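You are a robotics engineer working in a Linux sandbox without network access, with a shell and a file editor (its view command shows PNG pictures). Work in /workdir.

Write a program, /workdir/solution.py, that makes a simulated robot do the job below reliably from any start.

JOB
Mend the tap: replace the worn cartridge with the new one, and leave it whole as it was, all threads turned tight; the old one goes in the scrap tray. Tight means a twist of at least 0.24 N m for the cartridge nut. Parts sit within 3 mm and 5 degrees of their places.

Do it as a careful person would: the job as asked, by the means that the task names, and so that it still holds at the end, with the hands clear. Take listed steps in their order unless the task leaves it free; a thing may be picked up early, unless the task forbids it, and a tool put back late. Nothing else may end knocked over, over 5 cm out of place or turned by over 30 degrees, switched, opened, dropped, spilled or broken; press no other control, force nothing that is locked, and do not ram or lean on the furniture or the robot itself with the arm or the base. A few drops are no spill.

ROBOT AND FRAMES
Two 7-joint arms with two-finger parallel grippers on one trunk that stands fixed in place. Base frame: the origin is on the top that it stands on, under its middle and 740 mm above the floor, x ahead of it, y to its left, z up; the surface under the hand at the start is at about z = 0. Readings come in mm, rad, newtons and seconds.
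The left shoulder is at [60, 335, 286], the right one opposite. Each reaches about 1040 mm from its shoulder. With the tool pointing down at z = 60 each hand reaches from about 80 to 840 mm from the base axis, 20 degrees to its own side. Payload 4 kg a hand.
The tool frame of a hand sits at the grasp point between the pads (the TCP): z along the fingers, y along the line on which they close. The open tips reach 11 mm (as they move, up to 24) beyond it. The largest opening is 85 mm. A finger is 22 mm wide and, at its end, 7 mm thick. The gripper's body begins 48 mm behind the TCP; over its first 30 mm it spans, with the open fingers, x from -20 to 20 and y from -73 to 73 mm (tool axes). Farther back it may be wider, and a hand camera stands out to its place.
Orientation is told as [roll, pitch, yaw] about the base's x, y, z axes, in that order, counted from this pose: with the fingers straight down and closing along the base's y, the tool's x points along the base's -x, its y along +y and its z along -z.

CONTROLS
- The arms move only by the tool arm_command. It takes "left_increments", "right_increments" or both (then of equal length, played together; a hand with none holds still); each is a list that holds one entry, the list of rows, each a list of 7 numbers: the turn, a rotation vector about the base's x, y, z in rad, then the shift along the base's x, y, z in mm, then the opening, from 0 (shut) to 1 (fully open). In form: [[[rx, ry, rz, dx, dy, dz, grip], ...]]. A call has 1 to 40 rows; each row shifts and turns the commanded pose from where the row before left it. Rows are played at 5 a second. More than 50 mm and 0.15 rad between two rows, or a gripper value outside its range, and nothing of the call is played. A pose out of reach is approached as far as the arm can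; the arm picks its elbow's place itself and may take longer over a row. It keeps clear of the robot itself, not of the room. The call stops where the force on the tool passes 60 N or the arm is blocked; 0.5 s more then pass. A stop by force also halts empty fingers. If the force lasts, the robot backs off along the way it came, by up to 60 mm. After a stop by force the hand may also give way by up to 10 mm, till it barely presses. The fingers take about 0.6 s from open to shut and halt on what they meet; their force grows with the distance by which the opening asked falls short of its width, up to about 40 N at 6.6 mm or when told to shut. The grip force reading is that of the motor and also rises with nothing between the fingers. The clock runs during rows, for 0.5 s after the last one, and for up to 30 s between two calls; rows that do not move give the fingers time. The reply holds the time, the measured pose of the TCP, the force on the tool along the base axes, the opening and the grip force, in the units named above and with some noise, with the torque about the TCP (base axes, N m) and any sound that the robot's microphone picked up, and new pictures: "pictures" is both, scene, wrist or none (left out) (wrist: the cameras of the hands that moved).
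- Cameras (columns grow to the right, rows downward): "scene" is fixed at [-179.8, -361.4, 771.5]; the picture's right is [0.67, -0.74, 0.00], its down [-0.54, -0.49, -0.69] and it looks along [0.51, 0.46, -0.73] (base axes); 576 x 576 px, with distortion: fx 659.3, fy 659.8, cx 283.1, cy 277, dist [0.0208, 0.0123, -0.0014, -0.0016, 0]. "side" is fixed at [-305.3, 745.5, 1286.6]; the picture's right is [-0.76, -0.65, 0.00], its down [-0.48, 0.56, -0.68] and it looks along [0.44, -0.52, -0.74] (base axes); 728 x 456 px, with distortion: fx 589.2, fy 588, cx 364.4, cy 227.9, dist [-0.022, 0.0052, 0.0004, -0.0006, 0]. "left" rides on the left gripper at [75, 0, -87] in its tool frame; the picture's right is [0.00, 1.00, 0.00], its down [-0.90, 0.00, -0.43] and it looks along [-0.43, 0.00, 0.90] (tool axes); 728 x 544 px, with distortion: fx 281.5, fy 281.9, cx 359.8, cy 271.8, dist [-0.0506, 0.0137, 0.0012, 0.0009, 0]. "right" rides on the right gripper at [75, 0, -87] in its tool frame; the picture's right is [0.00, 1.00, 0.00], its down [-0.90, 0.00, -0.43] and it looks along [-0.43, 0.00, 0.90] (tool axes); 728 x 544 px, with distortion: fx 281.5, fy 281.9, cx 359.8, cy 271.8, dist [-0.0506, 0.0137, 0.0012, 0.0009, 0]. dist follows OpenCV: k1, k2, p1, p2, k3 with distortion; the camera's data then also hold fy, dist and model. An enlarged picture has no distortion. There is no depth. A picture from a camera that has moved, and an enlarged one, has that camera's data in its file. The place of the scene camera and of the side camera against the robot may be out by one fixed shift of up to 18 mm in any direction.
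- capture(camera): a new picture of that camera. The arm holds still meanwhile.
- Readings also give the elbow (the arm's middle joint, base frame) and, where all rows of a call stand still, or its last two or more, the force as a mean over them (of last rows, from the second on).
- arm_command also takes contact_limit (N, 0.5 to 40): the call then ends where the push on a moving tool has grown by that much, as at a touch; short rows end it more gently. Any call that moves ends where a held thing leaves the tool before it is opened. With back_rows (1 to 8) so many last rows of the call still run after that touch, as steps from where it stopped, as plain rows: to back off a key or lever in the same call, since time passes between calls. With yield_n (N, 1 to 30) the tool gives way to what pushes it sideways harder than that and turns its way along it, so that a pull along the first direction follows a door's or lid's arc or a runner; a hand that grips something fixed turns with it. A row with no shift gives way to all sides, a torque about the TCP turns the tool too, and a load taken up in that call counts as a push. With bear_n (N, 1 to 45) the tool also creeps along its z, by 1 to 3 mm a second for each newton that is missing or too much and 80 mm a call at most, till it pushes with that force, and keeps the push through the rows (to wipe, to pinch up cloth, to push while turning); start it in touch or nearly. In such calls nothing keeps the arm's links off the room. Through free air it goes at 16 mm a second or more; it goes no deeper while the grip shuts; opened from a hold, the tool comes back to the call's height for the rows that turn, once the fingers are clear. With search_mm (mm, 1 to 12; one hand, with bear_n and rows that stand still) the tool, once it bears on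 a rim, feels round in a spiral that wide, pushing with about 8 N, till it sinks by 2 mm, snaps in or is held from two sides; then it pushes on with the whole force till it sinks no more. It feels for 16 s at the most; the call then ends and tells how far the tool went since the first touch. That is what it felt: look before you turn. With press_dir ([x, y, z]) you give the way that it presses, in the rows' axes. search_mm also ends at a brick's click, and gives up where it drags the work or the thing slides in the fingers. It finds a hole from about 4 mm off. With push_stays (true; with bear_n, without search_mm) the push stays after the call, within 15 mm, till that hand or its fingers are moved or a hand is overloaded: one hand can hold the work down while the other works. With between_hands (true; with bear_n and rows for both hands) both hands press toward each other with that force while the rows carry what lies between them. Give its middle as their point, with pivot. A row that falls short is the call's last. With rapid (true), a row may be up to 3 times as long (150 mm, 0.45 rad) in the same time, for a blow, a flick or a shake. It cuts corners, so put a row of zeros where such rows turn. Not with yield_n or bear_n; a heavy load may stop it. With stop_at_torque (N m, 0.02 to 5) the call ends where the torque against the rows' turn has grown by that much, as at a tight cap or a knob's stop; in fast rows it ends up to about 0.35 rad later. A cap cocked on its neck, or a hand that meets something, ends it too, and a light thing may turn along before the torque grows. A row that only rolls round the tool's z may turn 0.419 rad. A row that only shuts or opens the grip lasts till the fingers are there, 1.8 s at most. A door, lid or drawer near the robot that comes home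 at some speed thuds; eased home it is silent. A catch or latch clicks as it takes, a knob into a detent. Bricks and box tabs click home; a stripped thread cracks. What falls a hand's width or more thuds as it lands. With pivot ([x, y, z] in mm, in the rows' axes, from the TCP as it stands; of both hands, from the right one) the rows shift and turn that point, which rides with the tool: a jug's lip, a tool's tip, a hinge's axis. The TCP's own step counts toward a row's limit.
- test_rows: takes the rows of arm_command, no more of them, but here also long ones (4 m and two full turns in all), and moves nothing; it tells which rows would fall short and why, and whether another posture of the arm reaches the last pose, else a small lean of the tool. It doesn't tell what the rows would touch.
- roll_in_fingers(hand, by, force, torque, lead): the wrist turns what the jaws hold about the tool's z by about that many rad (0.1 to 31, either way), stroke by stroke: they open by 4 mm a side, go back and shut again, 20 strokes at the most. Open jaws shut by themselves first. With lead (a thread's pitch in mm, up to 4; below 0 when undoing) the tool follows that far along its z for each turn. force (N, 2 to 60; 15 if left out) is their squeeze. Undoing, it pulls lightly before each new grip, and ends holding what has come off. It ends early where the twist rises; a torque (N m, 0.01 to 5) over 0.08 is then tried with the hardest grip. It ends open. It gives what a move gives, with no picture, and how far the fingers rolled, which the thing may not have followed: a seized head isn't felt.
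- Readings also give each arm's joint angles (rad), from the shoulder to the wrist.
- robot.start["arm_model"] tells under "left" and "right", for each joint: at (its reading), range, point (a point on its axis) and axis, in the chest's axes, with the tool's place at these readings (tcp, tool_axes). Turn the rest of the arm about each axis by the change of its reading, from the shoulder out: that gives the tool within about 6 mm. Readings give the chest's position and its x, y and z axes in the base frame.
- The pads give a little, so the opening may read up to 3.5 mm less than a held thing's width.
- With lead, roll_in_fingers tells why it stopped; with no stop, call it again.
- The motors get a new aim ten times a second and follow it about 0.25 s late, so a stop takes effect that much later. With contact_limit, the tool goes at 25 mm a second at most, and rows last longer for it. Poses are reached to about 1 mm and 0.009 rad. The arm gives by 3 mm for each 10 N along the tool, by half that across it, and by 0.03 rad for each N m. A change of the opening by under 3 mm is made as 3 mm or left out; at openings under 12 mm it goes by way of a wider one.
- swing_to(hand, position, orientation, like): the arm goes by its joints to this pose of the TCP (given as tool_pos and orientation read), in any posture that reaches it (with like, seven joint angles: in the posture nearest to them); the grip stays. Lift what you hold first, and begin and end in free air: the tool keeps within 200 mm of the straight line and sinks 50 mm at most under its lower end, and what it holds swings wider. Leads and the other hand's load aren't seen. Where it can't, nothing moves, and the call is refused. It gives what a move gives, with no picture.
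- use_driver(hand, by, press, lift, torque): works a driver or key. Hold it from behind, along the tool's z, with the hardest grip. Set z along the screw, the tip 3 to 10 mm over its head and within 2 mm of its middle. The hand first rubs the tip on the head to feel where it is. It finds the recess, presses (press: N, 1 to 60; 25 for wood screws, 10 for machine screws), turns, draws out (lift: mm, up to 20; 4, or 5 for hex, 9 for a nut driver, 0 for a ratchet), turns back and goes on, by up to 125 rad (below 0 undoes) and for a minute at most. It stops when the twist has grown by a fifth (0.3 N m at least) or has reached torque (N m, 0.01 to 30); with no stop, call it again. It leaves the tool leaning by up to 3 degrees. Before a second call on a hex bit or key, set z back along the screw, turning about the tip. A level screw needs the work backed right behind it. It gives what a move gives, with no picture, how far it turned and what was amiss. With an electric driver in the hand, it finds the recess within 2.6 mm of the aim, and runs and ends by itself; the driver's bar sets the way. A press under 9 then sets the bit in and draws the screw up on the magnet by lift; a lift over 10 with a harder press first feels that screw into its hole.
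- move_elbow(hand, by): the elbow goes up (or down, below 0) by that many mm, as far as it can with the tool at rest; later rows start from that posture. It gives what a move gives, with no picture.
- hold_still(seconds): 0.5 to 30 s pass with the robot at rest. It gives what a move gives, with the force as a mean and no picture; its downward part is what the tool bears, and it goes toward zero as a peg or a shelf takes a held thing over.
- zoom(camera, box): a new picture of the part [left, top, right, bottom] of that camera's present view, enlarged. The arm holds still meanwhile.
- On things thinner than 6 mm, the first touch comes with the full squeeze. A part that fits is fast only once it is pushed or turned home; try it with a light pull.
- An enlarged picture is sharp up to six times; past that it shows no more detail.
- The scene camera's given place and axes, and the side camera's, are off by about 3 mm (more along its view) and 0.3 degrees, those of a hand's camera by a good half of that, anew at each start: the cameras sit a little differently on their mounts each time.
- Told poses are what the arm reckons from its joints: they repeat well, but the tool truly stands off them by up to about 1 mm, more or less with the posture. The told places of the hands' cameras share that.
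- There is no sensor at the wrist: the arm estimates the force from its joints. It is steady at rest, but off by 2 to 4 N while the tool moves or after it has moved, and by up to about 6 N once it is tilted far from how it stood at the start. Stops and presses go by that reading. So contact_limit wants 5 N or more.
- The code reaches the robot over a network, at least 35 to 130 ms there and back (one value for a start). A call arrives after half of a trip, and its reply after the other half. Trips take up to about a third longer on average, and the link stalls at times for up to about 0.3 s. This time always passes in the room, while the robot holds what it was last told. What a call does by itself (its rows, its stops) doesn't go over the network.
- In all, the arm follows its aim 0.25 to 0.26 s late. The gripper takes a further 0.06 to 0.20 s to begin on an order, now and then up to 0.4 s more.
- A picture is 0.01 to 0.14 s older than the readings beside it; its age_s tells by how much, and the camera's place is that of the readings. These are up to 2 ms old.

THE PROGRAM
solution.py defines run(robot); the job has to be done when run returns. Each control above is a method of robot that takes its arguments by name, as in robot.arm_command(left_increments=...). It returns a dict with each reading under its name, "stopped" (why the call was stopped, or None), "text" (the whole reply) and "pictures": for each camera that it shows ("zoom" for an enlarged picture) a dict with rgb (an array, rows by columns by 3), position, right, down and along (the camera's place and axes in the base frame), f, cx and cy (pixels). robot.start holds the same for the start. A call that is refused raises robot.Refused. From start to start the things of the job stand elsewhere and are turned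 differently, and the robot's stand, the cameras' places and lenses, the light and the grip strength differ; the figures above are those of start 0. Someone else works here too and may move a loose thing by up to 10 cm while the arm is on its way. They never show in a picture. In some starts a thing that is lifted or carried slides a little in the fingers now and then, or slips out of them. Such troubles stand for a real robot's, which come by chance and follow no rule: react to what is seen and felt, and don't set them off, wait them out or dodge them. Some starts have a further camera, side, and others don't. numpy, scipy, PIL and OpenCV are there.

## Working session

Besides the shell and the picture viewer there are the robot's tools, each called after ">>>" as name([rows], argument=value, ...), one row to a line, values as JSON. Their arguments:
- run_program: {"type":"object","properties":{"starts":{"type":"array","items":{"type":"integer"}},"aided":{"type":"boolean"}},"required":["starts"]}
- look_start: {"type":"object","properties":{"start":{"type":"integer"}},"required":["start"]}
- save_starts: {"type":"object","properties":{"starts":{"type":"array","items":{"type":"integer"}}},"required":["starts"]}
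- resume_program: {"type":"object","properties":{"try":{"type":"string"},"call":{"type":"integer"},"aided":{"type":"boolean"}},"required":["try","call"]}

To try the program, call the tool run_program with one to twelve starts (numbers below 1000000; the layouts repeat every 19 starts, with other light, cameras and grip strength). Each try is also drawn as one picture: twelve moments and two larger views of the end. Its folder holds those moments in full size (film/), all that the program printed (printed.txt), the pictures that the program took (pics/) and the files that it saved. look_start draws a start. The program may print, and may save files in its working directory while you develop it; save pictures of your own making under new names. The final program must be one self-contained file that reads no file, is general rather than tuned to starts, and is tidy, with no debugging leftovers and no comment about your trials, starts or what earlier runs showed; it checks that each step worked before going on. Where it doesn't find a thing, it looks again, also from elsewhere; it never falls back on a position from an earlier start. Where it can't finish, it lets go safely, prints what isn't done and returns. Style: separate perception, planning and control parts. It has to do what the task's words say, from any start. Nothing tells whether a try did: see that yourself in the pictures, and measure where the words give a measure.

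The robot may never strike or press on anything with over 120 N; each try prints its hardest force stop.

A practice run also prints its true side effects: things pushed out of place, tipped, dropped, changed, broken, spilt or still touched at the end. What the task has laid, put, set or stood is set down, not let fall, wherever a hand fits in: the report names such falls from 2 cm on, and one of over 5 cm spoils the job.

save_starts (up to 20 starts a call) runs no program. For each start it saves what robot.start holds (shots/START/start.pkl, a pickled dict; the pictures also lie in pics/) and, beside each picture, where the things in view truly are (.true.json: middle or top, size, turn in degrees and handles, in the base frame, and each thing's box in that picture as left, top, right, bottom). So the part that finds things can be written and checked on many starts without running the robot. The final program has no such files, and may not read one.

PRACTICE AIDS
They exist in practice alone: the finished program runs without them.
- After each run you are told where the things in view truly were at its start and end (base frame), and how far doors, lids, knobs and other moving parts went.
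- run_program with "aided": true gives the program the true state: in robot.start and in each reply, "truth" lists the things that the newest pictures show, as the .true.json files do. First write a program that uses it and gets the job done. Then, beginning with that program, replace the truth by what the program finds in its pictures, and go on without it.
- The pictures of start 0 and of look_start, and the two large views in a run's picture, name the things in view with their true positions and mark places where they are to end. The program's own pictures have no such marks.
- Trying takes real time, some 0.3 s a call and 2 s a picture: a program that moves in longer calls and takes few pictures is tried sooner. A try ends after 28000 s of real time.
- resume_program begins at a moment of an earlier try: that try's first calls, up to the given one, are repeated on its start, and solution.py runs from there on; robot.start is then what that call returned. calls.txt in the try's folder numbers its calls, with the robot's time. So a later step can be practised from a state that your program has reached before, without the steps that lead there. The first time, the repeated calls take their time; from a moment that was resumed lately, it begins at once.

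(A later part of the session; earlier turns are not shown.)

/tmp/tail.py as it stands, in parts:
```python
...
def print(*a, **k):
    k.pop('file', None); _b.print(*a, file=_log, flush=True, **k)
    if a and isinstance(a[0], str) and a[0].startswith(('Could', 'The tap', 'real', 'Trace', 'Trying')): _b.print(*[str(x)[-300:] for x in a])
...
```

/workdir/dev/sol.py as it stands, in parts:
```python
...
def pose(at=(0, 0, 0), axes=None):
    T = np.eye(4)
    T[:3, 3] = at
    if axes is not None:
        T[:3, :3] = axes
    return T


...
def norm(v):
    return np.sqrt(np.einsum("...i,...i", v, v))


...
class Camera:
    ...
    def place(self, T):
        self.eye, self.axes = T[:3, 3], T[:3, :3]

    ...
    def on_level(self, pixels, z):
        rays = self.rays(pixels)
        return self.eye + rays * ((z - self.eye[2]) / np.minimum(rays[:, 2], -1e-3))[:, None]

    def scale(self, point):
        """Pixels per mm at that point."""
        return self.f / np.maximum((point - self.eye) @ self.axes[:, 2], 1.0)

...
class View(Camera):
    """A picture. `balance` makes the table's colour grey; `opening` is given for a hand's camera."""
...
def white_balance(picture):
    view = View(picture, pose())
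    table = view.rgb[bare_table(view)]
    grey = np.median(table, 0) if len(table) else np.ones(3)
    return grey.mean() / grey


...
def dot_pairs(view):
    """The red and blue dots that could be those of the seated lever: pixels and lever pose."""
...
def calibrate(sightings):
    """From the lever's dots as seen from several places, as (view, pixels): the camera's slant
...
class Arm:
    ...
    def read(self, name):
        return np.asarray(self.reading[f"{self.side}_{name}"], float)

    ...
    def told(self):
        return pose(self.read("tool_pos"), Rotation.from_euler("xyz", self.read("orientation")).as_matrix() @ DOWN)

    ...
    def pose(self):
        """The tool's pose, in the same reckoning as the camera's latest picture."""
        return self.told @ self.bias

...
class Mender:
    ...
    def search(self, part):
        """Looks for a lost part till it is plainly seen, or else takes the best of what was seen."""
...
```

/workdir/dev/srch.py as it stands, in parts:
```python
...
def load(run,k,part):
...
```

```bash
cd /workdir; cat src/30_find.py | sed -n 1,120p; cat src/20_view.py
```

```text
# ======================================================================================
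# Perception: finding things, and the lie of the table
# ======================================================================================

def dot_centres(view, colour, z):
    """The pixel places of small round dots of that colour, taken to lie at height z."""
    tint = view.tint(colour)
    centres = []
    for patch in patches(tint > 0.16, 3):
        values = tint[patch[:, 1], patch[:, 0]]
        weights = np.clip(values / np.percentile(values, 90) - 0.3, 0, 0.4)
        centre = np.average(patch, 0, weights)
        radius = np.sqrt(weights.sum() / 0.4 / np.pi) / view.scale(view.on_level(centre, z)[0])
        if 1.5 < radius < 5:
            centres.append(centre)
    return centres


def dot_pairs(view):
    """The red and blue dots that could be those of the seated lever: pixels and lever pose."""
    z = LEVER.seat + LEVER.dots[0, 2]
    pairs = []
    for pixels in itertools.product(dot_centres(view, "red", z), dot_centres(view, "blue", z)):
        red, blue = view.on_level(pixels, z)
        if abs(norm(red - blue) - 16) < 2.5:
            yaw = np.arctan2(blue[0] - red[0], red[1] - blue[1])
            pairs.append((np.array(pixels), upright(np.r_[(red + blue)[:2] / 2, LEVER.seat], yaw)))
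    return pairs


def find_tap(views):
    """The tap's frame: a pair of dots with the slab under it. None if there is none."""
    shifts = lattice(ticks_within(12, 3), ticks_within(12, 3), [0])
    fits = []
    for view in views:
        for _, lever in dot_pairs(view):
            tap = raised(lever, -LEVER.seat)
            starts = [tap @ upright((0, 0, 0), a) for a in ticks_within(0.25, 0.025)]
            fits.append(locate(SLAB, starts, shifts, views, [(BODY, tap), (LEVER, lever)], STANDING, 3))
    best = max(fits, key=lambda fit: fit.support, default=None)
    return best.pose if best and best.support > 0.3 else None


def find_spout(tap, views):
    starts = [tap @ upright((0, 0, 0), a) for a in np.radians(np.arange(0, 360, 2))]
    return best_starts(SPOUT, starts, np.zeros((1, 3)), views, 4)[0]


def find_box(shape, colour, views, others):
    """The pose of a box-like thing of that colour on the table, or None."""
    size, fits = np.sort(shape.size[:2]), []
    for view in views:
        for patch in patches(cv2.morphologyEx((view.tint(colour) > 0.16).astype(np.uint8),
                                              cv2.MORPH_OPEN, disc(2)), 500):
            ground = view.on_level(patch[::5], 0.7 * shape.size[2])[:, :2].astype(np.float32)
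            middle, sides, angle = cv2.minAreaRect(ground)
            if np.all(np.abs(np.sort(sides) - size) < 22):
                crosswise = (sides[0] > sides[1]) != (shape.size[0] > shape.size[1])
                start = upright((*middle, 0), np.radians(angle + 90 * crosswise))
                if all(apart(start, fit.pose)[0] > 25 for fit in fits):
                    starts = [start @ upright((0, 0, 0), a) for a in ticks_within(0.12, 0.04)]
                    shifts = lattice(ticks_within(12, 3), ticks_within(12, 3), [0])
                    fits.append(locate(shape, starts, shifts, views, others, STANDING, 3, tries=1))
    best = max(fits, key=lambda fit: fit.support, default=None)
    return best.pose if best and best.support > 0.2 else None


def find_leaflet(tap, views, others):
    """The pose of the leaflet that stands near the tap, or None."""
    face = carry(LEAFLET_FACE.frame, lattice(np.linspace(-190, 190, 5), [0], [20, 120, 270]))
    rim = np.vstack([carry(LEAFLET_FACE.frame, lattice([-235, 235], [0], [20, 70, 120])),
                     lattice(np.linspace(-190, 190, 5), [-25], [0])])
    points, signs = np.vstack([face, rim]), np.r_[np.ones(len(face)), -np.ones(len(rim))]
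    papers = [paper(view) for view in views]
    places = tap[:3, 3] + lattice(ticks_within(440, 20), ticks_within(440, 20), [0])
    ranked = []
    for axes in (turn(EZ, yaw) for yaw in np.arange(0, 2 * np.pi, 0.1)):
        facing = places[(places - tap[:3, 3]) @ axes[:, 1] > 60]
        score = sum(sample(image, view.project(facing[:, None] + points @ axes.T)) @ signs
                    for view, image in zip(views, papers))
        ranked.append((score.max(), pose(facing[score.argmax()], axes)))
    rough = max(ranked, key=lambda r: r[0])[1]
    starts = [rough @ upright((0, 0, 0), a) for a in ticks_within(0.16, 0.02)]
    shifts = lattice(ticks_within(32, 4), ticks_within(32, 4), [0])
    fit = locate(Shape([LEAFLET_FACE]), starts, shifts, views, others, STANDING, 4)
    return fit.pose if fit.support > 0.45 else None


def gather(sightings, radius):
    """Merges (point, weight) sightings into spots, the best attested first."""
    spots = []
    while sightings:
        points, weights = (np.array(column) for column in zip(*sightings))
        near = norm(points[:, None, :2] - points[None, :, :2]) < radius
        group = near[(near @ weights).argmax()]
        spots.append(np.average(points[group], 0, weights[group]))
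        sightings = [s for s, taken in zip(sightings, group) if not taken]
    return spots


def blue_spots(views):
    """Places on the table that show the blue of the new cartridge's body."""
    sightings = []
    for view in views:
        for patch in patches(view.tint("blue") > 0.25, 12):
            point = view.on_level(patch.mean(0), 22)[0]
            area = len(patch) / view.scale(point) ** 2
            if 100 < area < 2500 and norm(point - view.eye) < 1000:
                sightings.append((point, min(area, 600)))
    return gather(sightings, 30)


def new_edges(before, now):
    """From 0 to 1, how plainly each pixel shows an edge that an earlier picture from the same
    place did not. A shadow's edge is too soft to count for much."""
    grid = lattice(np.arange(now.height), np.arange(now.width))[:, ::-1]
    earlier = sample(steepness(before, 0.7), before.project(now.on_level(grid, 10)).reshape(now.height, -1, 2))
    return np.clip((steepness(now, 0.7) - 1.3 * cv2.dilate(earlier, disc(2)) - 0.04) / 0.08, 0, 1)


# ======================================================================================
# Perception: pictures
# ======================================================================================

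MOUNT = pose((75, 0, -87), np.array([[0, -0.9025, -0.4307], [1, 0, 0], [0, -0.4307, 0.9025]]))


class Camera:
    """A pinhole camera with lens distortion, at the place that a picture tells.
    `slant` is how it truly sits on its mount."""

    def __init__(self, picture, slant):
        axes = np.stack([picture[k] for k in ("right", "down", "along")], 1)
        self.told = pose(picture["position"], Rotation.from_matrix(axes).as_matrix())
        self.height, self.width = picture["rgb"].shape[:2]
        self.f = picture["f"]
        self.matrix = np.array([[self.f, 0, picture["cx"]], [0, picture.get("fy", self.f), picture["cy"]],
                                [0, 0, 1]], float)
        self.dist = np.asarray(picture.get("dist", np.zeros(5)), float)
        self.place(self.told @ slant)

    def place(self, T):
        self.eye, self.axes = T[:3, 3], T[:3, :3]

    def project(self, points):
        p = (np.asarray(points, float) - self.eye) @ self.axes
        depth = np.maximum(p[..., 2], 1e-3)
        x, y = np.clip(p[..., 0] / depth, -3, 3), np.clip(p[..., 1] / depth, -3, 3)
        k1, k2, p1, p2 = self.dist[:4]
        r2 = x * x + y * y
        gain = 1 + k1 * r2 + k2 * r2 * r2
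        bent = np.stack([x * gain + 2 * p1 * x * y + p2 * (r2 + 2 * x * x),
                         y * gain + p1 * (r2 + 2 * y * y) + 2 * p2 * x * y], -1)
        return bent * np.diag(self.matrix)[:2] + self.matrix[:2, 2]

    def rays(self, pixels):
        flat = cv2.undistortPoints(np.asarray(pixels, float).reshape(-1, 1, 2), self.matrix, self.dist)[:, 0]
        return unit(np.c_[flat, np.ones(len(flat))]) @ self.axes.T

    def on_level(self, pixels, z):
        rays = self.rays(pixels)
        return self.eye + rays * ((z - self.eye[2]) / np.minimum(rays[:, 2], -1e-3))[:, None]

    def scale(self, point):
        """Pixels per mm at that point."""
        return self.f / np.maximum((point - self.eye) @ self.axes[:, 2], 1.0)

    def shows(self, pixels, margin=2):
        u, v = pixels[..., 0], pixels[..., 1]
        return (u >= margin) & (v >= margin) & (u < self.width - margin) & (v < self.height - margin)

    def box_round(self, point, radius):
        """The part of the picture to enlarge for a ball of that radius."""
        size = np.array([self.width, self.height])
        half = size * np.clip(radius * self.scale(point) / self.height, 1 / 12, 1 / 2)
        middle = np.clip(self.project(point), half, size - half)
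        return [int(round(c)) for c in (*(middle - half), *(middle + half))]


class View(Camera):
    """A picture. `balance` makes the table's colour grey; `opening` is given for a hand's camera."""

    def __init__(self, picture, slant, balance=1.0, opening=None):
        super().__init__(picture, slant)
        self.rgb = (np.asarray(picture["rgb"]) * balance).astype(np.float32)
        self.hand, self.opening = self.told @ inverse(MOUNT), opening
        self.fingers = [] if opening is None else [(s, self.hand) for s in gripper(round(opening))]
        self.blurs = {}

    def blurred(self, sigma):
        sigma = 0.7 * 1.5 ** max(0, round(np.log(sigma / 0.7) / np.log(1.5)))
        if sigma not in self.blurs:
            self.blurs[sigma] = cv2.GaussianBlur(self.rgb, (0, 0), sigma)
        return self.blurs[sigma]

    def tint(self, colour):
        """How strongly each pixel shows the colour, from about 0 for grey to 1."""
        r, g, b = cv2.split(self.blurred(0.7))
        excess = {"red": r - 2 * g + np.minimum(g, b), "blue": b - np.maximum(r, g),
                  "wood": np.minimum(r - b, 3 * (g - b))}[colour]
        return excess / (np.maximum(r, b) + 25)

    def hidden(self, points, things):
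        """Which points lie behind one of the (shape, pose) things or behind the own hand."""
        return screened(points, self.eye, [*things, *self.fingers])

    def silhouette(self, things, margin):
        """A mask of the things' solids, widened by so many pixels."""
        mask = np.zeros((self.height, self.width), np.uint8)
        for shape, T in things:
            for solid in shape.solids:
                points = carry(T, solid.skin(15.0))
                points = points[(points - self.eye) @ self.axes[:, 2] > 15]
                if len(points) > 2:
                    outline = np.clip(self.project(points), -2000, 3000).astype(np.int32)
                    cv2.fillConvexPoly(mask, cv2.convexHull(outline), 1)
        return cv2.dilate(mask, disc(margin)) > 0


def disc(radius):
    return cv2.getStructuringElement(cv2.MORPH_ELLIPSE, (2 * int(radius) + 1,) * 2)


def screened(points, eye, things):
    """Which points the (shape, pose) things hide from the eye."""
    toward = unit(eye - points)
    hidden = np.zeros(len(points), bool)
    for shape, T in things:
        gap = carry(T, shape.middle) - points
        aside = gap - toward * np.maximum(np.sum(gap * toward, 1), 0)[:, None]
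        live = np.flatnonzero((norm(aside) < shape.radius) & ~hidden)
        if len(live):
            to_own = inverse(T)
            hidden[live] = shape.blocks(carry(to_own, points[live]), carry(to_own, eye - 30 * toward[live]))
    return hidden


def sample(image, pixels):
    """The image's values at these places (an array whose last axis holds u and v)."""
    places = np.asarray(pixels, np.float32).reshape(-1, 2)
    grid = np.resize(places, (len(places) // 256 + 1, 256, 2))  # OpenCV limits a grid's rows and columns
    values = cv2.remap(image, grid[..., 0], grid[..., 1], cv2.INTER_LINEAR, borderMode=cv2.BORDER_REPLICATE)
    return values.reshape(-1, *image.shape[2:])[:len(places)].reshape(np.shape(pixels)[:-1] + image.shape[2:])


def patches(mask, least):
    """The pixel lists of the mask's connected patches, the largest first."""
    count, labels, stats, _ = cv2.connectedComponentsWithStats(mask.astype(np.uint8), connectivity=4)
    areas = stats[:, cv2.CC_STAT_AREA]
    return [np.argwhere(labels == i)[:, ::-1] for i in sorted(range(1, count), key=lambda i: -areas[i])[:60]
            if areas[i] >= least]


def steepness(view, blur):
    """By what share the colour changes from pixel to pixel."""
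    logs = np.log(view.blurred(blur) + 12)
    return np.hypot(cv2.Sobel(logs, -1, 1, 0), cv2.Sobel(logs, -1, 0, 1)).max(-1) / 8


def bare_table(view):
    """A mask of the empty table top: the large, calm stretches of one grey."""
    logs = np.log(view.blurred(1.5) + 12)
    light = logs.mean(-1)
    hue = logs - light[..., None]
    calm = patches(cv2.erode((steepness(view, 1.5) < 0.022).astype(np.uint8), disc(2)), 2500)
    looks = [(p, np.median(light[p[:, 1], p[:, 0]]), np.median(hue[p[:, 1], p[:, 0]], 0)) for p in calm]
    looks = [(p, lit, tone) for p, lit, tone in looks if lit > np.log(55) and np.abs(tone).max() < 0.2]
    mask = np.zeros(light.shape, np.uint8)
    if looks:
        _, table_light, table_tone = looks[0]
        for p, lit, tone in looks:
            if abs(lit - table_light) < 0.25 and np.abs(tone - table_tone).max() < 0.04:
                mask[p[:, 1], p[:, 0]] = 1
        mask &= np.abs(hue - table_tone).max(-1) < 0.09
    return cv2.dilate(cv2.erode(mask, disc(2)), disc(4)) > 0


def ground_heights(view):
    """For each pixel the height of what it shows, where that is the bare table or a board of
    pale wood lying on it; endless elsewhere."""
    bare, red = bare_table(view), view.blurred(1.5)[..., 0]
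    boards = np.zeros(bare.shape, np.uint8)
    if bare.any():
        beside = cv2.dilate(bare.astype(np.uint8), disc(12))
        for u, v in (patch.T for patch in patches((view.tint("wood") > 0.22) & (red > np.median(red[bare])), 1500)):
            boards[v, u] = beside[v, u].mean() > 0.05
    boards = cv2.morphologyEx(boards | bare, cv2.MORPH_CLOSE, disc(10)) & cv2.dilate(boards, disc(20))
    return np.where(bare, 0, np.where(boards, BOARD_HEIGHT, np.inf))


def paper(view):
    """For each pixel, from 1 to -1, whether it shows pale paper or something else; 0 on the own hand."""
    red, bare = view.blurred(1.5)[..., 0], bare_table(view)
    pale = (red > 0.8 * np.median(red[bare] if bare.any() else red)) & (view.tint("wood") < 0.24) & ~bare
    verdict = np.where(cv2.morphologyEx(pale.astype(np.uint8), cv2.MORPH_CLOSE, disc(3)), 1, -1)
    verdict = np.pad((verdict * ~view.silhouette(view.fingers, 3))[1:-1, 1:-1], 1)
    return verdict.astype(np.float32)


def white_balance(picture):
    view = View(picture, pose())
    table = view.rgb[bare_table(view)]
    grey = np.median(table, 0) if len(table) else np.ones(3)
    return grey.mean() / grey
```

View /workdir/runs/061_start131/f42_near_NEW.jpg

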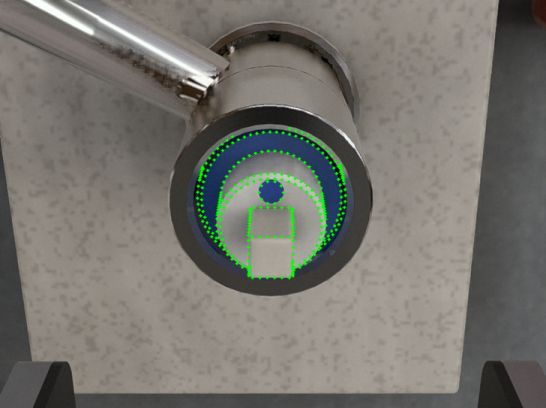

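View /workdir/runs/061_start131/film.png

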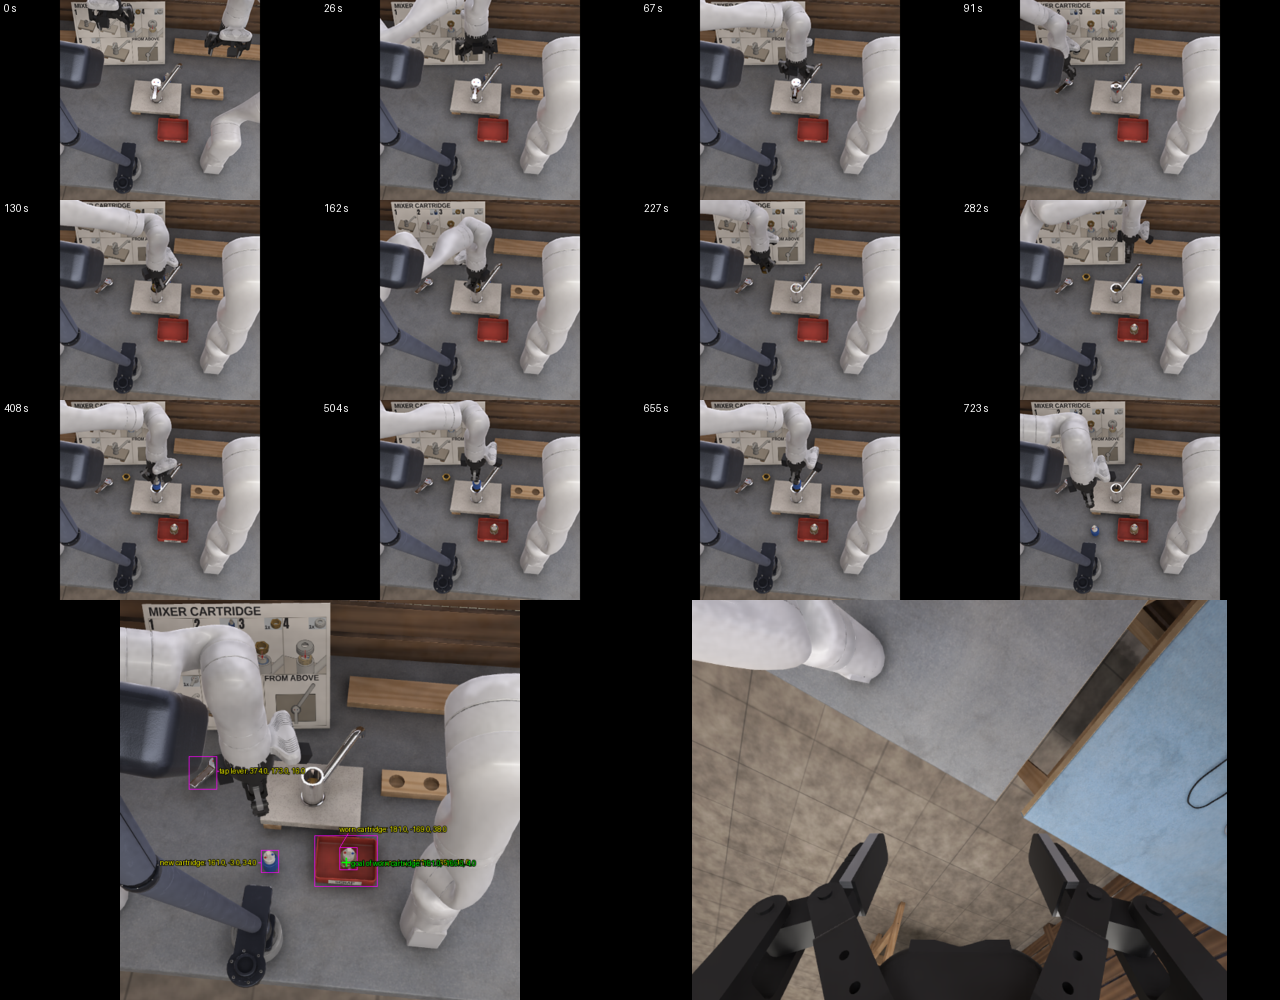

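```bash
cd /workdir; sed -n 120,220p src/30_find.py; cat dev/replay.py; cat dev/state.py; ls runs/061_start131/pics | head -40; grep -h "calibrate" runs/0[3-6]*/log.txt | awk '{print $NF}' | sort -n | tail -30 | tr '\n' ' '; grep -h "calibrate" runs/0[3-6]*/log.txt | wc -l
```

```text
def changed_spots(pairs, known, places, least):
    """Those of the places where pairs of (earlier, later) views show something new, the plainest first."""
    votes, views = np.zeros(len(places)), np.zeros(len(places))
    for before, now in pairs:
        clear = (~now.silhouette([*known, *now.fingers], 5)).astype(np.float32)
        pixels = now.project(places)
        seen = now.shows(pixels) * sample(cv2.GaussianBlur(clear, (0, 0), 4), pixels)
        votes += seen * sample(cv2.GaussianBlur(new_edges(before, now) * clear, (0, 0), 8), pixels) ** 0.7
        views += seen
    votes /= views + 1.5
    spots = []
    while votes.max() > least and len(spots) < 3:
        spots.append(places[votes.argmax()])
        votes[norm(places - spots[-1]) < 45] = 0
    return spots


def has_its_colour(part, T, views):
    """Whether the part at pose T shows what tells it from others: the nut is of brass, and of
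    the two cartridges the new one has a blue body."""
    def share(colour, least, rings):
        points = carry(T, np.vstack([circle_edge(r, z, 4)[:, :3] for r, z in rings]))
        tints = [sample(view.tint(colour), view.project(points))[~view.hidden(points, [(part, T)])] for view in views]
        return np.mean(np.concatenate(tints) > least)

    if part is NUT:
        return share("wood", 0.35, [(15, 0), (17.4, 3), (15, 16.3)]) > 0.5
    if part in (NEW, WORN) and T[2, 3] < 80:
        return (share("blue", 0.2, [(17.4, 12), (17.4, 26), (14.5, 35.7)]) > 0.4) == (part is NEW)
    return True


class TableMap:
    """For each cell of the table, the height above which it is known to be free. Wherever a
    picture shows the ground, the line of sight to it is free; two pictures have to agree."""

    CELL, LOW, COUNT, UNKNOWN = 10.0, np.array([-300.0, -900.0]), (135, 180), 900.0

    def __init__(self):
        self.cells = self.LOW + self.CELL * (lattice(*map(np.arange, self.COUNT)) + 0.5)
        self.lowest = np.full((2, len(self.cells)), self.UNKNOWN)
        self.modelled = np.zeros(len(self.cells), bool)
        self.update()

    def add(self, view):
        ground = ground_heights(view)
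        heights = np.full(len(self.cells), self.UNKNOWN)
        for z in np.arange(min(400, view.eye[2] - 60) // 20, -1, -1) * 20:
            pixels = view.project(np.c_[self.cells, np.full(len(self.cells), z)])
            shown = np.flatnonzero(view.shows(pixels))
            u, v = pixels[shown].round().astype(int).T
            heights[shown[ground[v, u] <= z]] = z
        self.lowest = np.sort(np.vstack([self.lowest, heights]), 0)[:2]
        self.update()

    def leave_out(self, shape, T):
        """Leaves the ground of a thing, and its shadow, to the thing's own model."""
        outline = cv2.convexHull(carry(T, shape.skin)[:, :2].astype(np.float32))
        near = np.flatnonzero(norm(self.cells - carry(T, shape.middle)[:2]) < shape.radius + 32)
        self.modelled[near] |= [cv2.pointPolygonTest(outline, tuple(map(float, self.cells[i])), True) > -32
                                for i in near]
        self.update()

    def update(self):
        heights = np.where(self.modelled, 0, self.lowest[1]).astype(np.float32).reshape(self.COUNT)
        self.ceiling = cv2.dilate(cv2.medianBlur(heights, 3), disc(1))
        self.room = self.CELL * cv2.distanceTransform((self.ceiling == 0).astype(np.uint8), cv2.DIST_L2, 5)

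    def index(self, points):
        cell = ((np.asarray(points)[..., :2] - self.LOW) / self.CELL).astype(int)
        return tuple(np.clip(cell[..., k], 0, self.COUNT[k] - 1) for k in (0, 1))

    def height(self, points):
        return self.ceiling[self.index(points)]

    def free_radius(self, points):
        return self.room[self.index(points)]


def calibrate(sightings):
    """From the lever's dots as seen from several places, as (view, pixels): the camera's slant
    on its mount, the point midway between the dots, and the misfit in mm."""
    z = LEVER.seat + LEVER.dots[0, 2]

    def slant_of(x):
        return pose(x[:3], turn(x[3:6], 1))

    def misfits(x):
        rows = []
        for view, pixels in sightings:
            view.place(view.told @ slant_of(x))
            rows.append(view.on_level(pixels, z)[:, :2].ravel() - x[6:])
        return np.concatenate(rows)

    first, pixels = sightings[0]
    guess = np.r_[np.zeros(6), first.on_level(pixels, z)[:, :2].ravel()]
    x = least_squares(lambda x: np.r_[misfits(x) / 0.15, x[:3] / 2, x[3:6] / 0.004], guess, loss="soft_l1").x
    return slant_of(x), (x[6:8] + x[8:]) / 2, np.sqrt(np.mean(misfits(x) ** 2))


import sys,time,glob,pickle; sys.path[:0]=['/workdir/dev','/workdir']
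import numpy as np,cv2,sol
from sol import *; from mont import mont
sol.FOOT0,sol.FOOT1=ARM_FEET
np.set_printoptions(precision=2,suppress=True,linewidth=200)
def P(T): return '(%.2f %.2f %.2f|y%.1f t%.1f)' % (*T[:3,3], np.degrees(yaw_of(T)), np.degrees(tilt_of(T)))
def rec(run,n):
    d=pickle.load(open(glob.glob('/workdir/runs/%03d_*/f%02d.pkl'%(run,n))[0],'rb'))
    d['views']=[View(dict(v['picture'],rgb=cv2.imdecode(v['jpg'],1)),v['slant'],v['balance'],v['opening']) for v in d['views']]
    d['shape']=getattr(sol,d['part']); d['others']=[(getattr(sol,k),T) for k,T in d['others']]
    return d
def redo(d):
    f=getattr(sol,d['fn'])
    if d['fn']=='locate_held': return f(d['shape'],*d['args'],d['views'][0])
    return f(d['shape'],*d['args'],d['views'],d['others'])
def draw(view,shape,T,others=(),sp=9):
    im=np.ascontiguousarray(np.clip(view.rgb,0,255).astype(np.uint8))
    e=seen_edges(view,shape,T,others,sp)
    for u,v in view.project(carry(T,e[:,:3])): cv2.circle(im,(int(u*8),int(v*8)),11,(0,255,0),-1,cv2.LINE_AA,3)
    return im
def dims(cases,make,d0,reaches=(1.5,1,.8,.7,.7)):
    """cases: list of [views,T,others,free(6 flags)]; joint fit of dims and poses"""
    d=np.array(d0,float)
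    for reach in reaches:
        Js=[];rs=[];ws=[]; sh=make(d); alts=[make(d+1e-4*e) for e in np.eye(len(d))]
        for ci,(views,T,others,free) in enumerate(cases):
            for v in views:
                eye=carry(inverse(T),v.eye); E=sh.edges(eye,1.0); Pts=carry(T,E[:,:3])
                keep=v.shows(v.project(Pts),4)&(sh.distance(E[:,:3])>-.3)&~v.hidden(Pts,[(sh,T),*others])
                if keep.sum()<3: continue
                f,n,w=match_edges(v,E[keep],T,reach); s=v.scale(Pts.mean(0))
                res=lambda Q:np.sum((v.project(Q[keep])-f)*n,1)/s
                r0=res(Pts); J=np.zeros((len(r0),len(d)+6*len(cases)))
                for k,a in enumerate(alts):
                    E2=a.edges(eye,1.0)
                    if len(E2)==len(E): J[:,k]=(res(carry(T,E2[:,:3]))-r0)*1e4
                g=np.stack([(res(Pts+.01*e)-r0)*100 for e in np.eye(3)],1)
                J[:,len(d)+6*ci:len(d)+6*ci+6]=np.hstack([g,np.cross(Pts[keep]-T[:3,3],g)/20])*free
                Js.append(J); rs.append(r0); ws.append(w/(1+(r0/.2)**2))
        J,r,W=np.vstack(Js),np.concatenate(rs),np.concatenate(ws)
        x=-np.linalg.solve(J.T@(J*W[:,None])+np.eye(J.shape[1])*.3,J.T@(r*W)); d+=x[:len(d)]
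        for ci,c in enumerate(cases):
            y=x[len(d)+6*ci:][:6]; c[1]=nudged(c[1],c[1][:3,3],y[:3],y[3:]/20)
    print(d,'rms %.3f'%np.sqrt((W*r*r).sum()/W.sum()),[P(c[1]) for c in cases]); return make(d)
import sys,time,glob,pickle,collections; sys.path[:0]=['/workdir/dev','/workdir']
from replay import *
class Un(pickle.Unpickler):
    def persistent_load(self,k): return None if k=='robot' else getattr(sol,k)
    def find_class(self,m,n): return getattr(sol,n) if m=='devsol' else super().find_class(m,n)
def state(run,k):
    m=Mender.__new__(Mender); m.__dict__.update(Un(open(glob.glob('/workdir/runs/%s*/state%d.pkl'%(run,k))[0],'rb')).load()); return m
def why(pl,part,T,grasp):
    w=pl.world; hand,wide=T@grasp.pose,grasp.width+JAW_GAP
    c=[[round(float(w.clearance(s,hand,[part])),1) for s in gripper(round(o))] for o in (wide,grasp.width)]
    hover=backed(hand,STAND_OFF)
    return c, round(float(min(pl.room(S,wide,None,[part]) for S in line(hand,hover,20))),1), 'hov %.1f'%pl.reach.strain(hover), pl.way_out(hand,grasp.width,Load(part,inverse(grasp.pose))) is not None, 'tight %.2f'%pl.tightness(part,T,grasp)
def remap(m):
    """rebuilds the map of an old state with the present code"""
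    old=m.world.table; t=TableMap()
    for v in m.panorama+[a.first_view for a in m.arms.values()]: t.add(v)
    t.lowest=np.minimum(t.lowest,old.lowest); t.modelled=old.modelled; m.world.table=t
    for s in (TRUNK,*ARM_FEET): m.world.places[s]=pose(); t.leave_out(s,pose())
    T=find_leaflet(m.tap,m.panorama,[]); m.world.places[LEAFLET]=T; t.leave_out(LEAFLET,T)
    m.arm.reach.barred=[]; return m
def mapim(m):
    h=m.world.table.ceiling; im=cv2.applyColorMap(np.clip(h/400*255,0,255).astype(np.uint8),cv2.COLORMAP_JET); im=cv2.resize(im,None,fx=3,fy=3,interpolation=0)
    for sh,T in m.world.others():
        for p in carry(T,sh.skin): cv2.circle(im,(int((p[1]+900)*.3),int((p[0]+300)*.3)),0,(255,255,255))
    return im[::-1,::-1]
000_left.json
000_left.png
000_right.json
000_right.png
000_scene.json
000_scene.png
000_side.json
000_side.png
004_right.json
004_right.png
007_right.json
007_right.png
011_right.json
011_right.png
012_right.json
012_right.png
016_left.json
016_left.png
017_zoom.json
017_zoom.png
020_left.json
020_left.png
021_zoom.json
021_zoom.png
023_left.json
023_left.png
024_zoom.json
024_zoom.png
027_left.json
027_left.png
028_zoom.json
028_zoom.png
030_left.json
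030_left.png
031_zoom.json
031_zoom.png
033_zoom.json
033_zoom.png
036_zoom.json
036_zoom.png
0.14 0.14 0.14 0.14 0.14 0.15 0.15 0.15 0.15 0.15 0.16 0.16 0.16 0.16 0.16 0.17 0.17 0.18 0.18 0.18 0.18 0.19 0.20 0.20 0.24 0.25 0.29 0.31 0.31 0.33 93
```

```bash
cd /workdir; cat src/50_control.py; grep -H "calibrate" runs/0[2-6]*/log.txt | awk '$NF>0.17' | cut -c1-200
```

```text
# ======================================================================================
# Control: one arm with its hand and its camera
# ======================================================================================

class Mishap(Exception):
    """A step went wrong in a way that a new try may mend."""


class Stuck(Exception):
    """The job can't go on."""


class Arm:
    def __init__(self, robot, side):
        self.robot, self.side = robot, side
        self.reading = robot.start
        self.reach = Reach(robot.start, side)
        self.grip = 1.0
        self.load = None
        self.snapped = False
        picture = robot.start["pictures"][side]
        self.slant, self.balance = pose(), white_balance(picture)
        self.lens = Camera(picture, self.slant)
        self.bias = pose()
        self.first_view = self.view(picture)

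    def read(self, name):
        return np.asarray(self.reading[f"{self.side}_{name}"], float)

    @property
    def opening(self):
        return float(np.clip(self.read("gripper_width"), 0, WIDEST))

    @property
    def holding(self):
        """Whether there is a load, and the fingers are as far apart as it would keep them."""
        return bool(self.load) and self.opening > 0.55 * min(grip.width for grip in self.load.part.grips)

    @property
    def twisted(self):
        """Whether the upper arm has rolled over or leans far back, which leaves the joints near their stops."""
        _, lean, roll = self.read("joint angles")[:3]
        return abs(roll) > 1.9 or lean < -0.6

    @property
    def told(self):
        return pose(self.read("tool_pos"), Rotation.from_euler("xyz", self.read("orientation")).as_matrix() @ DOWN)

    @property
    def pose(self):
        """The tool's pose, in the same reckoning as the camera's latest picture."""
        return self.told @ self.bias

    def view(self, picture):
        view = View(picture, self.slant, self.balance, self.opening)
        self.bias = inverse(self.told) @ view.hand
        return view

    def look(self):
        return self.view(self.robot.capture(camera=self.side)["pictures"][self.side])

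    def look_at(self, point, radius):
        self.lens.place(self.pose @ MOUNT @ self.slant)
        reply = self.robot.zoom(camera=self.side, box=self.lens.box_round(point, radius))
        return self.view(reply["pictures"]["zoom"])

    def call(self, control, **arguments):
        """Runs a control and gives the reason why it stopped, if it did."""
        try:
            self.reading = getattr(self.robot, control)(**arguments)
        except self.robot.Refused as refusal:
            raise Mishap(f"{control} was refused: {refusal}") from refusal
        for sound in re.findall(r"\b(snap|pop)\b", self.reading["text"]):
            self.snapped = sound == "snap"
        return self.reading["stopped"]

    def rows(self, steps):
        return [[*map(float, step), self.grip] for step in steps]

    def play(self, steps, **options):
        """Plays steps of turn and shift with the present grip."""
        rows, stop = self.rows(steps), None
        while not self.load or self.holding:
            if stop or not rows:
                return stop
            stop = self.call("arm_command", **{f"{self.side}_increments": [rows[:40]]}, **options)
            rows = rows[40:]
        raise Mishap(f"the {self.load.part.name} has slipped out of the fingers")

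    def steps_along(self, path):
        return [np.r_[rotation_between(a, b), b[:3, 3] - a[:3, 3]] for a, b in zip([self.pose, *path], path)]

    def reaches(self, path):
        """Asks the robot, without moving, whether the arm would get through the poses."""
        rows = self.rows(self.steps_along(path[::-1 - len(path) // 41][::-1]))
        try:
            return "fall short" not in self.robot.test_rows(**{f"{self.side}_increments": [rows]})["text"]
        except self.robot.Refused:
            return False

    def feel(self, path, **options):
        """Follows the poses, and tells whether something stopped the hand on the way."""
        return self.play(self.steps_along(path), **options)

    def follow(self, path, **options):
        """Follows the poses to their end; where the arm is blocked, it draws back the way it came."""
        poses = [self.pose, *path]
        stop = self.feel(path, **options)
        if stop and "blocked" in stop:
            nearest = np.argmin([np.dot(apart(self.pose, T), (1, 200)) for T in poses])
            self.feel(line(self.pose, poses[max(0, nearest - 3)]))
        if not stop and 6 < apart(self.pose, path[-1])[0] < 25:
            stop = self.feel(line(self.pose, path[-1]), **options)
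        distance, angle = apart(self.pose, path[-1])
        if stop or distance > 6 or angle > 0.06:
            raise Mishap(stop or f"the hand ended {distance:.0f} mm and {angle:.2f} rad from its aim")

    def go(self, goal, step=20.0, **options):
        self.follow(line(self.pose, goal, step), **options)

    def settle(self, goal):
        """Takes up what is left between the hand and a goal close by."""
        for _ in range(2):
            distance, angle = apart(self.pose, goal)
            if distance > 0.35 or angle > 0.007:
                self.go(goal, 4)

    def straighten(self):
        """In free air, brings an elbow that stands out sideways up into the plane of the arm."""
        joints, sense = self.read("joint angles"), self.reach.sense
        if abs(joints[2]) > 0.5:
            goal = self.reach.over(self.pose[:3, 3], sense * np.clip(joints[6], -2.3, 2.3))
            _, azimuth, bend, roll = self.reach.posture(goal)
            self.call("swing_to", hand=self.side, position=goal[:3, 3].tolist(), orientation=[0, 0, yaw_of(goal)],
                      like=[sense * azimuth, 0.1, 0, joints[3], 0, bend, sense * roll])

    def raise_elbow(self):
        """Brings an elbow that has strayed to the side back up, where it is clear of the room."""
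        azimuth = self.reach.posture(self.pose)[1]
        if abs((self.read("elbow") - self.reach.shoulder) @ turn(EZ, azimuth)[:, 1]) > 110:
            self.call("move_elbow", hand=self.side, by=300)

    def jaws(self, opening):
        self.grip = float(np.clip(opening / WIDEST, 0, 1))
        self.play([np.zeros(6)])

    def let_go(self, opening):
        self.load = None
        self.jaws(opening)

    def press(self, force):
        """Pushes slowly straight down till it takes that force."""
        self.feel(line(self.pose, raised(self.pose, -6 - 0.6 * force), 1.2), contact_limit=force)

    def drag(self, shift):
        """Moves sideways while bearing down lightly on what the fingertips touch."""
        steps = self.steps_along(line(self.pose, shifted(self.pose, shift), 4))
        self.play([np.zeros(6)] * 6 + steps, bear_n=8, press_dir=[0, 0, -1])

    def roll(self, angle, pitch=0.0, pace=0.2, **options):
        """Rolls the hand about its own axis, anticlockwise as seen from behind, following a thread of
        that pitch. At up to 0.2 rad a row the wrist does this alone; faster, the elbow swings out."""
        count = int(np.ceil(abs(angle) / pace))
        twist = -self.pose[:3, 2] * angle / max(count, 1)
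        return self.play([np.r_[twist, twist * pitch / (2 * np.pi)]] * count, **options)


runs/029_start26/log.txt:  calibrate 9 [-1.06 -2.52  1.95] [ 0.01 -0.07 -0.05] [318.13 120.24] 0.20
runs/030_start24/log.txt:  calibrate 9 [ 1.81  2.09 -1.19] [ 0.12 -0.1  -0.08] [319.46  19.31] 0.18
runs/032_start50/log.txt:  calibrate 9 [-0.36  0.16  0.35] [0.02 0.04 0.03] [270.22 270.13] 0.31
runs/032_start52/log.txt:  calibrate 9 [ 0.1   0.47 -1.62] [ 0.13 -0.09 -0.04] [ 353.69 -184.19] 0.20
runs/035_start50/log.txt:  calibrate 9 [-0.28  0.04  0.76] [-0.02  0.03  0.03] [270.26 270.11] 0.33
runs/036_start59/log.txt:  calibrate 8 [ 1.98 -1.72  1.58] [-0.07  0.02 -0.03] [320.2  119.74] 0.20
runs/036_start62/log.txt:  calibrate 9 [ 0.79  1.63 -1.25] [ 0.05 -0.09 -0.04] [320.66  20.12] 0.18
runs/044_start73/log.txt:  calibrate 9 [-1.06  2.13 -0.69] [ 0.25 -0.01  0.  ] [320.36  20.06] 0.29
runs/044_start77/log.txt:  calibrate 8 [-0.12 -1.26  0.09] [ 0.14 -0.27 -0.1 ] [320.35 119.93] 0.25
runs/049_start86/log.txt:  calibrate 9 [-0.05  0.39 -0.7 ] [-0.06  0.07  0.02] [320.67 219.94] 0.18
runs/051_start98/log.txt:  calibrate 9 [0.89 0.46 2.23] [-0.2   0.01  0.03] [ 354.14 -183.74] 0.18
runs/052_start105/log.txt:  calibrate 9 [-0.18  1.25 -0.61] [-0.01  0.06  0.03] [319.89 220.59] 0.19
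runs/053_start106/log.txt:  calibrate 9 [-0.78  1.17  0.74] [-0.07 -0.03  0.02] [268.64  69.4 ] 0.24
runs/061_start131/log.txt:  calibrate 9 [-1.17 -0.77  4.05] [0.08 0.1  0.05] [320.54 -79.01] 0.31
```

```bash
cd /workdir; cat > dev/cal.py <<'E'
import sys,json,glob; sys.path[:0]=['/workdir/dev','/workdir']
from replay import *
def pic(f):
    d=json.load(open(f[:-4]+'.json')); d['rgb']=cv2.imread(f)[...,::-1].copy(); return d
def sightings(run):
    d=glob.glob('/workdir/runs/%s*'%run)[0]
    L=open(d+'/log.txt').read()
    side=re.search(r"survey \('(\w+)'",L).group(1)
    bal=white_balance(pic(d+'/pics/000_%s.png'%side))
    out=[]
    for f in sorted(glob.glob(d+'/pics/*_zoom.png'))[:9]:
        v=View(pic(f),pose(),bal,85); out.append((v,dot_pairs(v)))
    return out
if __name__=='__main__':
    S=sightings(sys.argv[1])
    s=[(v,p[0][0]) for v,p in S if p]
    slant,ax,mis=calibrate(s); print(slant[:3,3],ax,mis)
    ims=[]
    for v,px in s:
        v.place(v.told@slant); q=v.on_level(px,168.5); print((q[:,:2]-ax).ravel(), 'dist %.2f'%norm(q[0]-q[1]))
        im=np.clip(v.rgb,0,255).astype(np.uint8).copy()
        for u,w in px: cv2.drawMarker(im,(int(round(u)),int(round(w))),(0,255,0),cv2.MARKER_CROSS,10,1)
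        c=px.mean(0).astype(int); h=int(16*v.scale(q[0]))
        ims.append(cv2.resize(cv2.getRectSubPix(im,(2*h,2*h),(float(c[0]),float(c[1]))),(330,330)))
    while len(ims)<9: ims.append(ims[0]*0)
    cv2.imwrite('/workdir/dev/o.png',np.vstack([np.hstack(ims[i:i+3]) for i in (0,3,6)])[...,::-1])
E
python dev/cal.py 061_start131
```

```text
[-1.17 -0.77  4.05] [320.54 -79.01] 0.3113323813880424
[-0.16  7.96 -0.07 -7.85] dist 15.81
[-0.32  7.69 -0.26 -8.09] dist 15.78
[ 0.14  7.93  0.19 -7.89] dist 15.82
[-0.41  7.52 -0.36 -8.32] dist 15.84
[-0.18  7.56 -0.14 -8.29] dist 15.86
[ 0.34  7.82  0.41 -7.99] dist 15.81
[ 0.7   8.1   0.77 -7.58] dist 15.68
[ 0.31  8.18  0.41 -7.52] dist 15.70
[-0.12  8.16 -0.02 -7.54] dist 15.70
```

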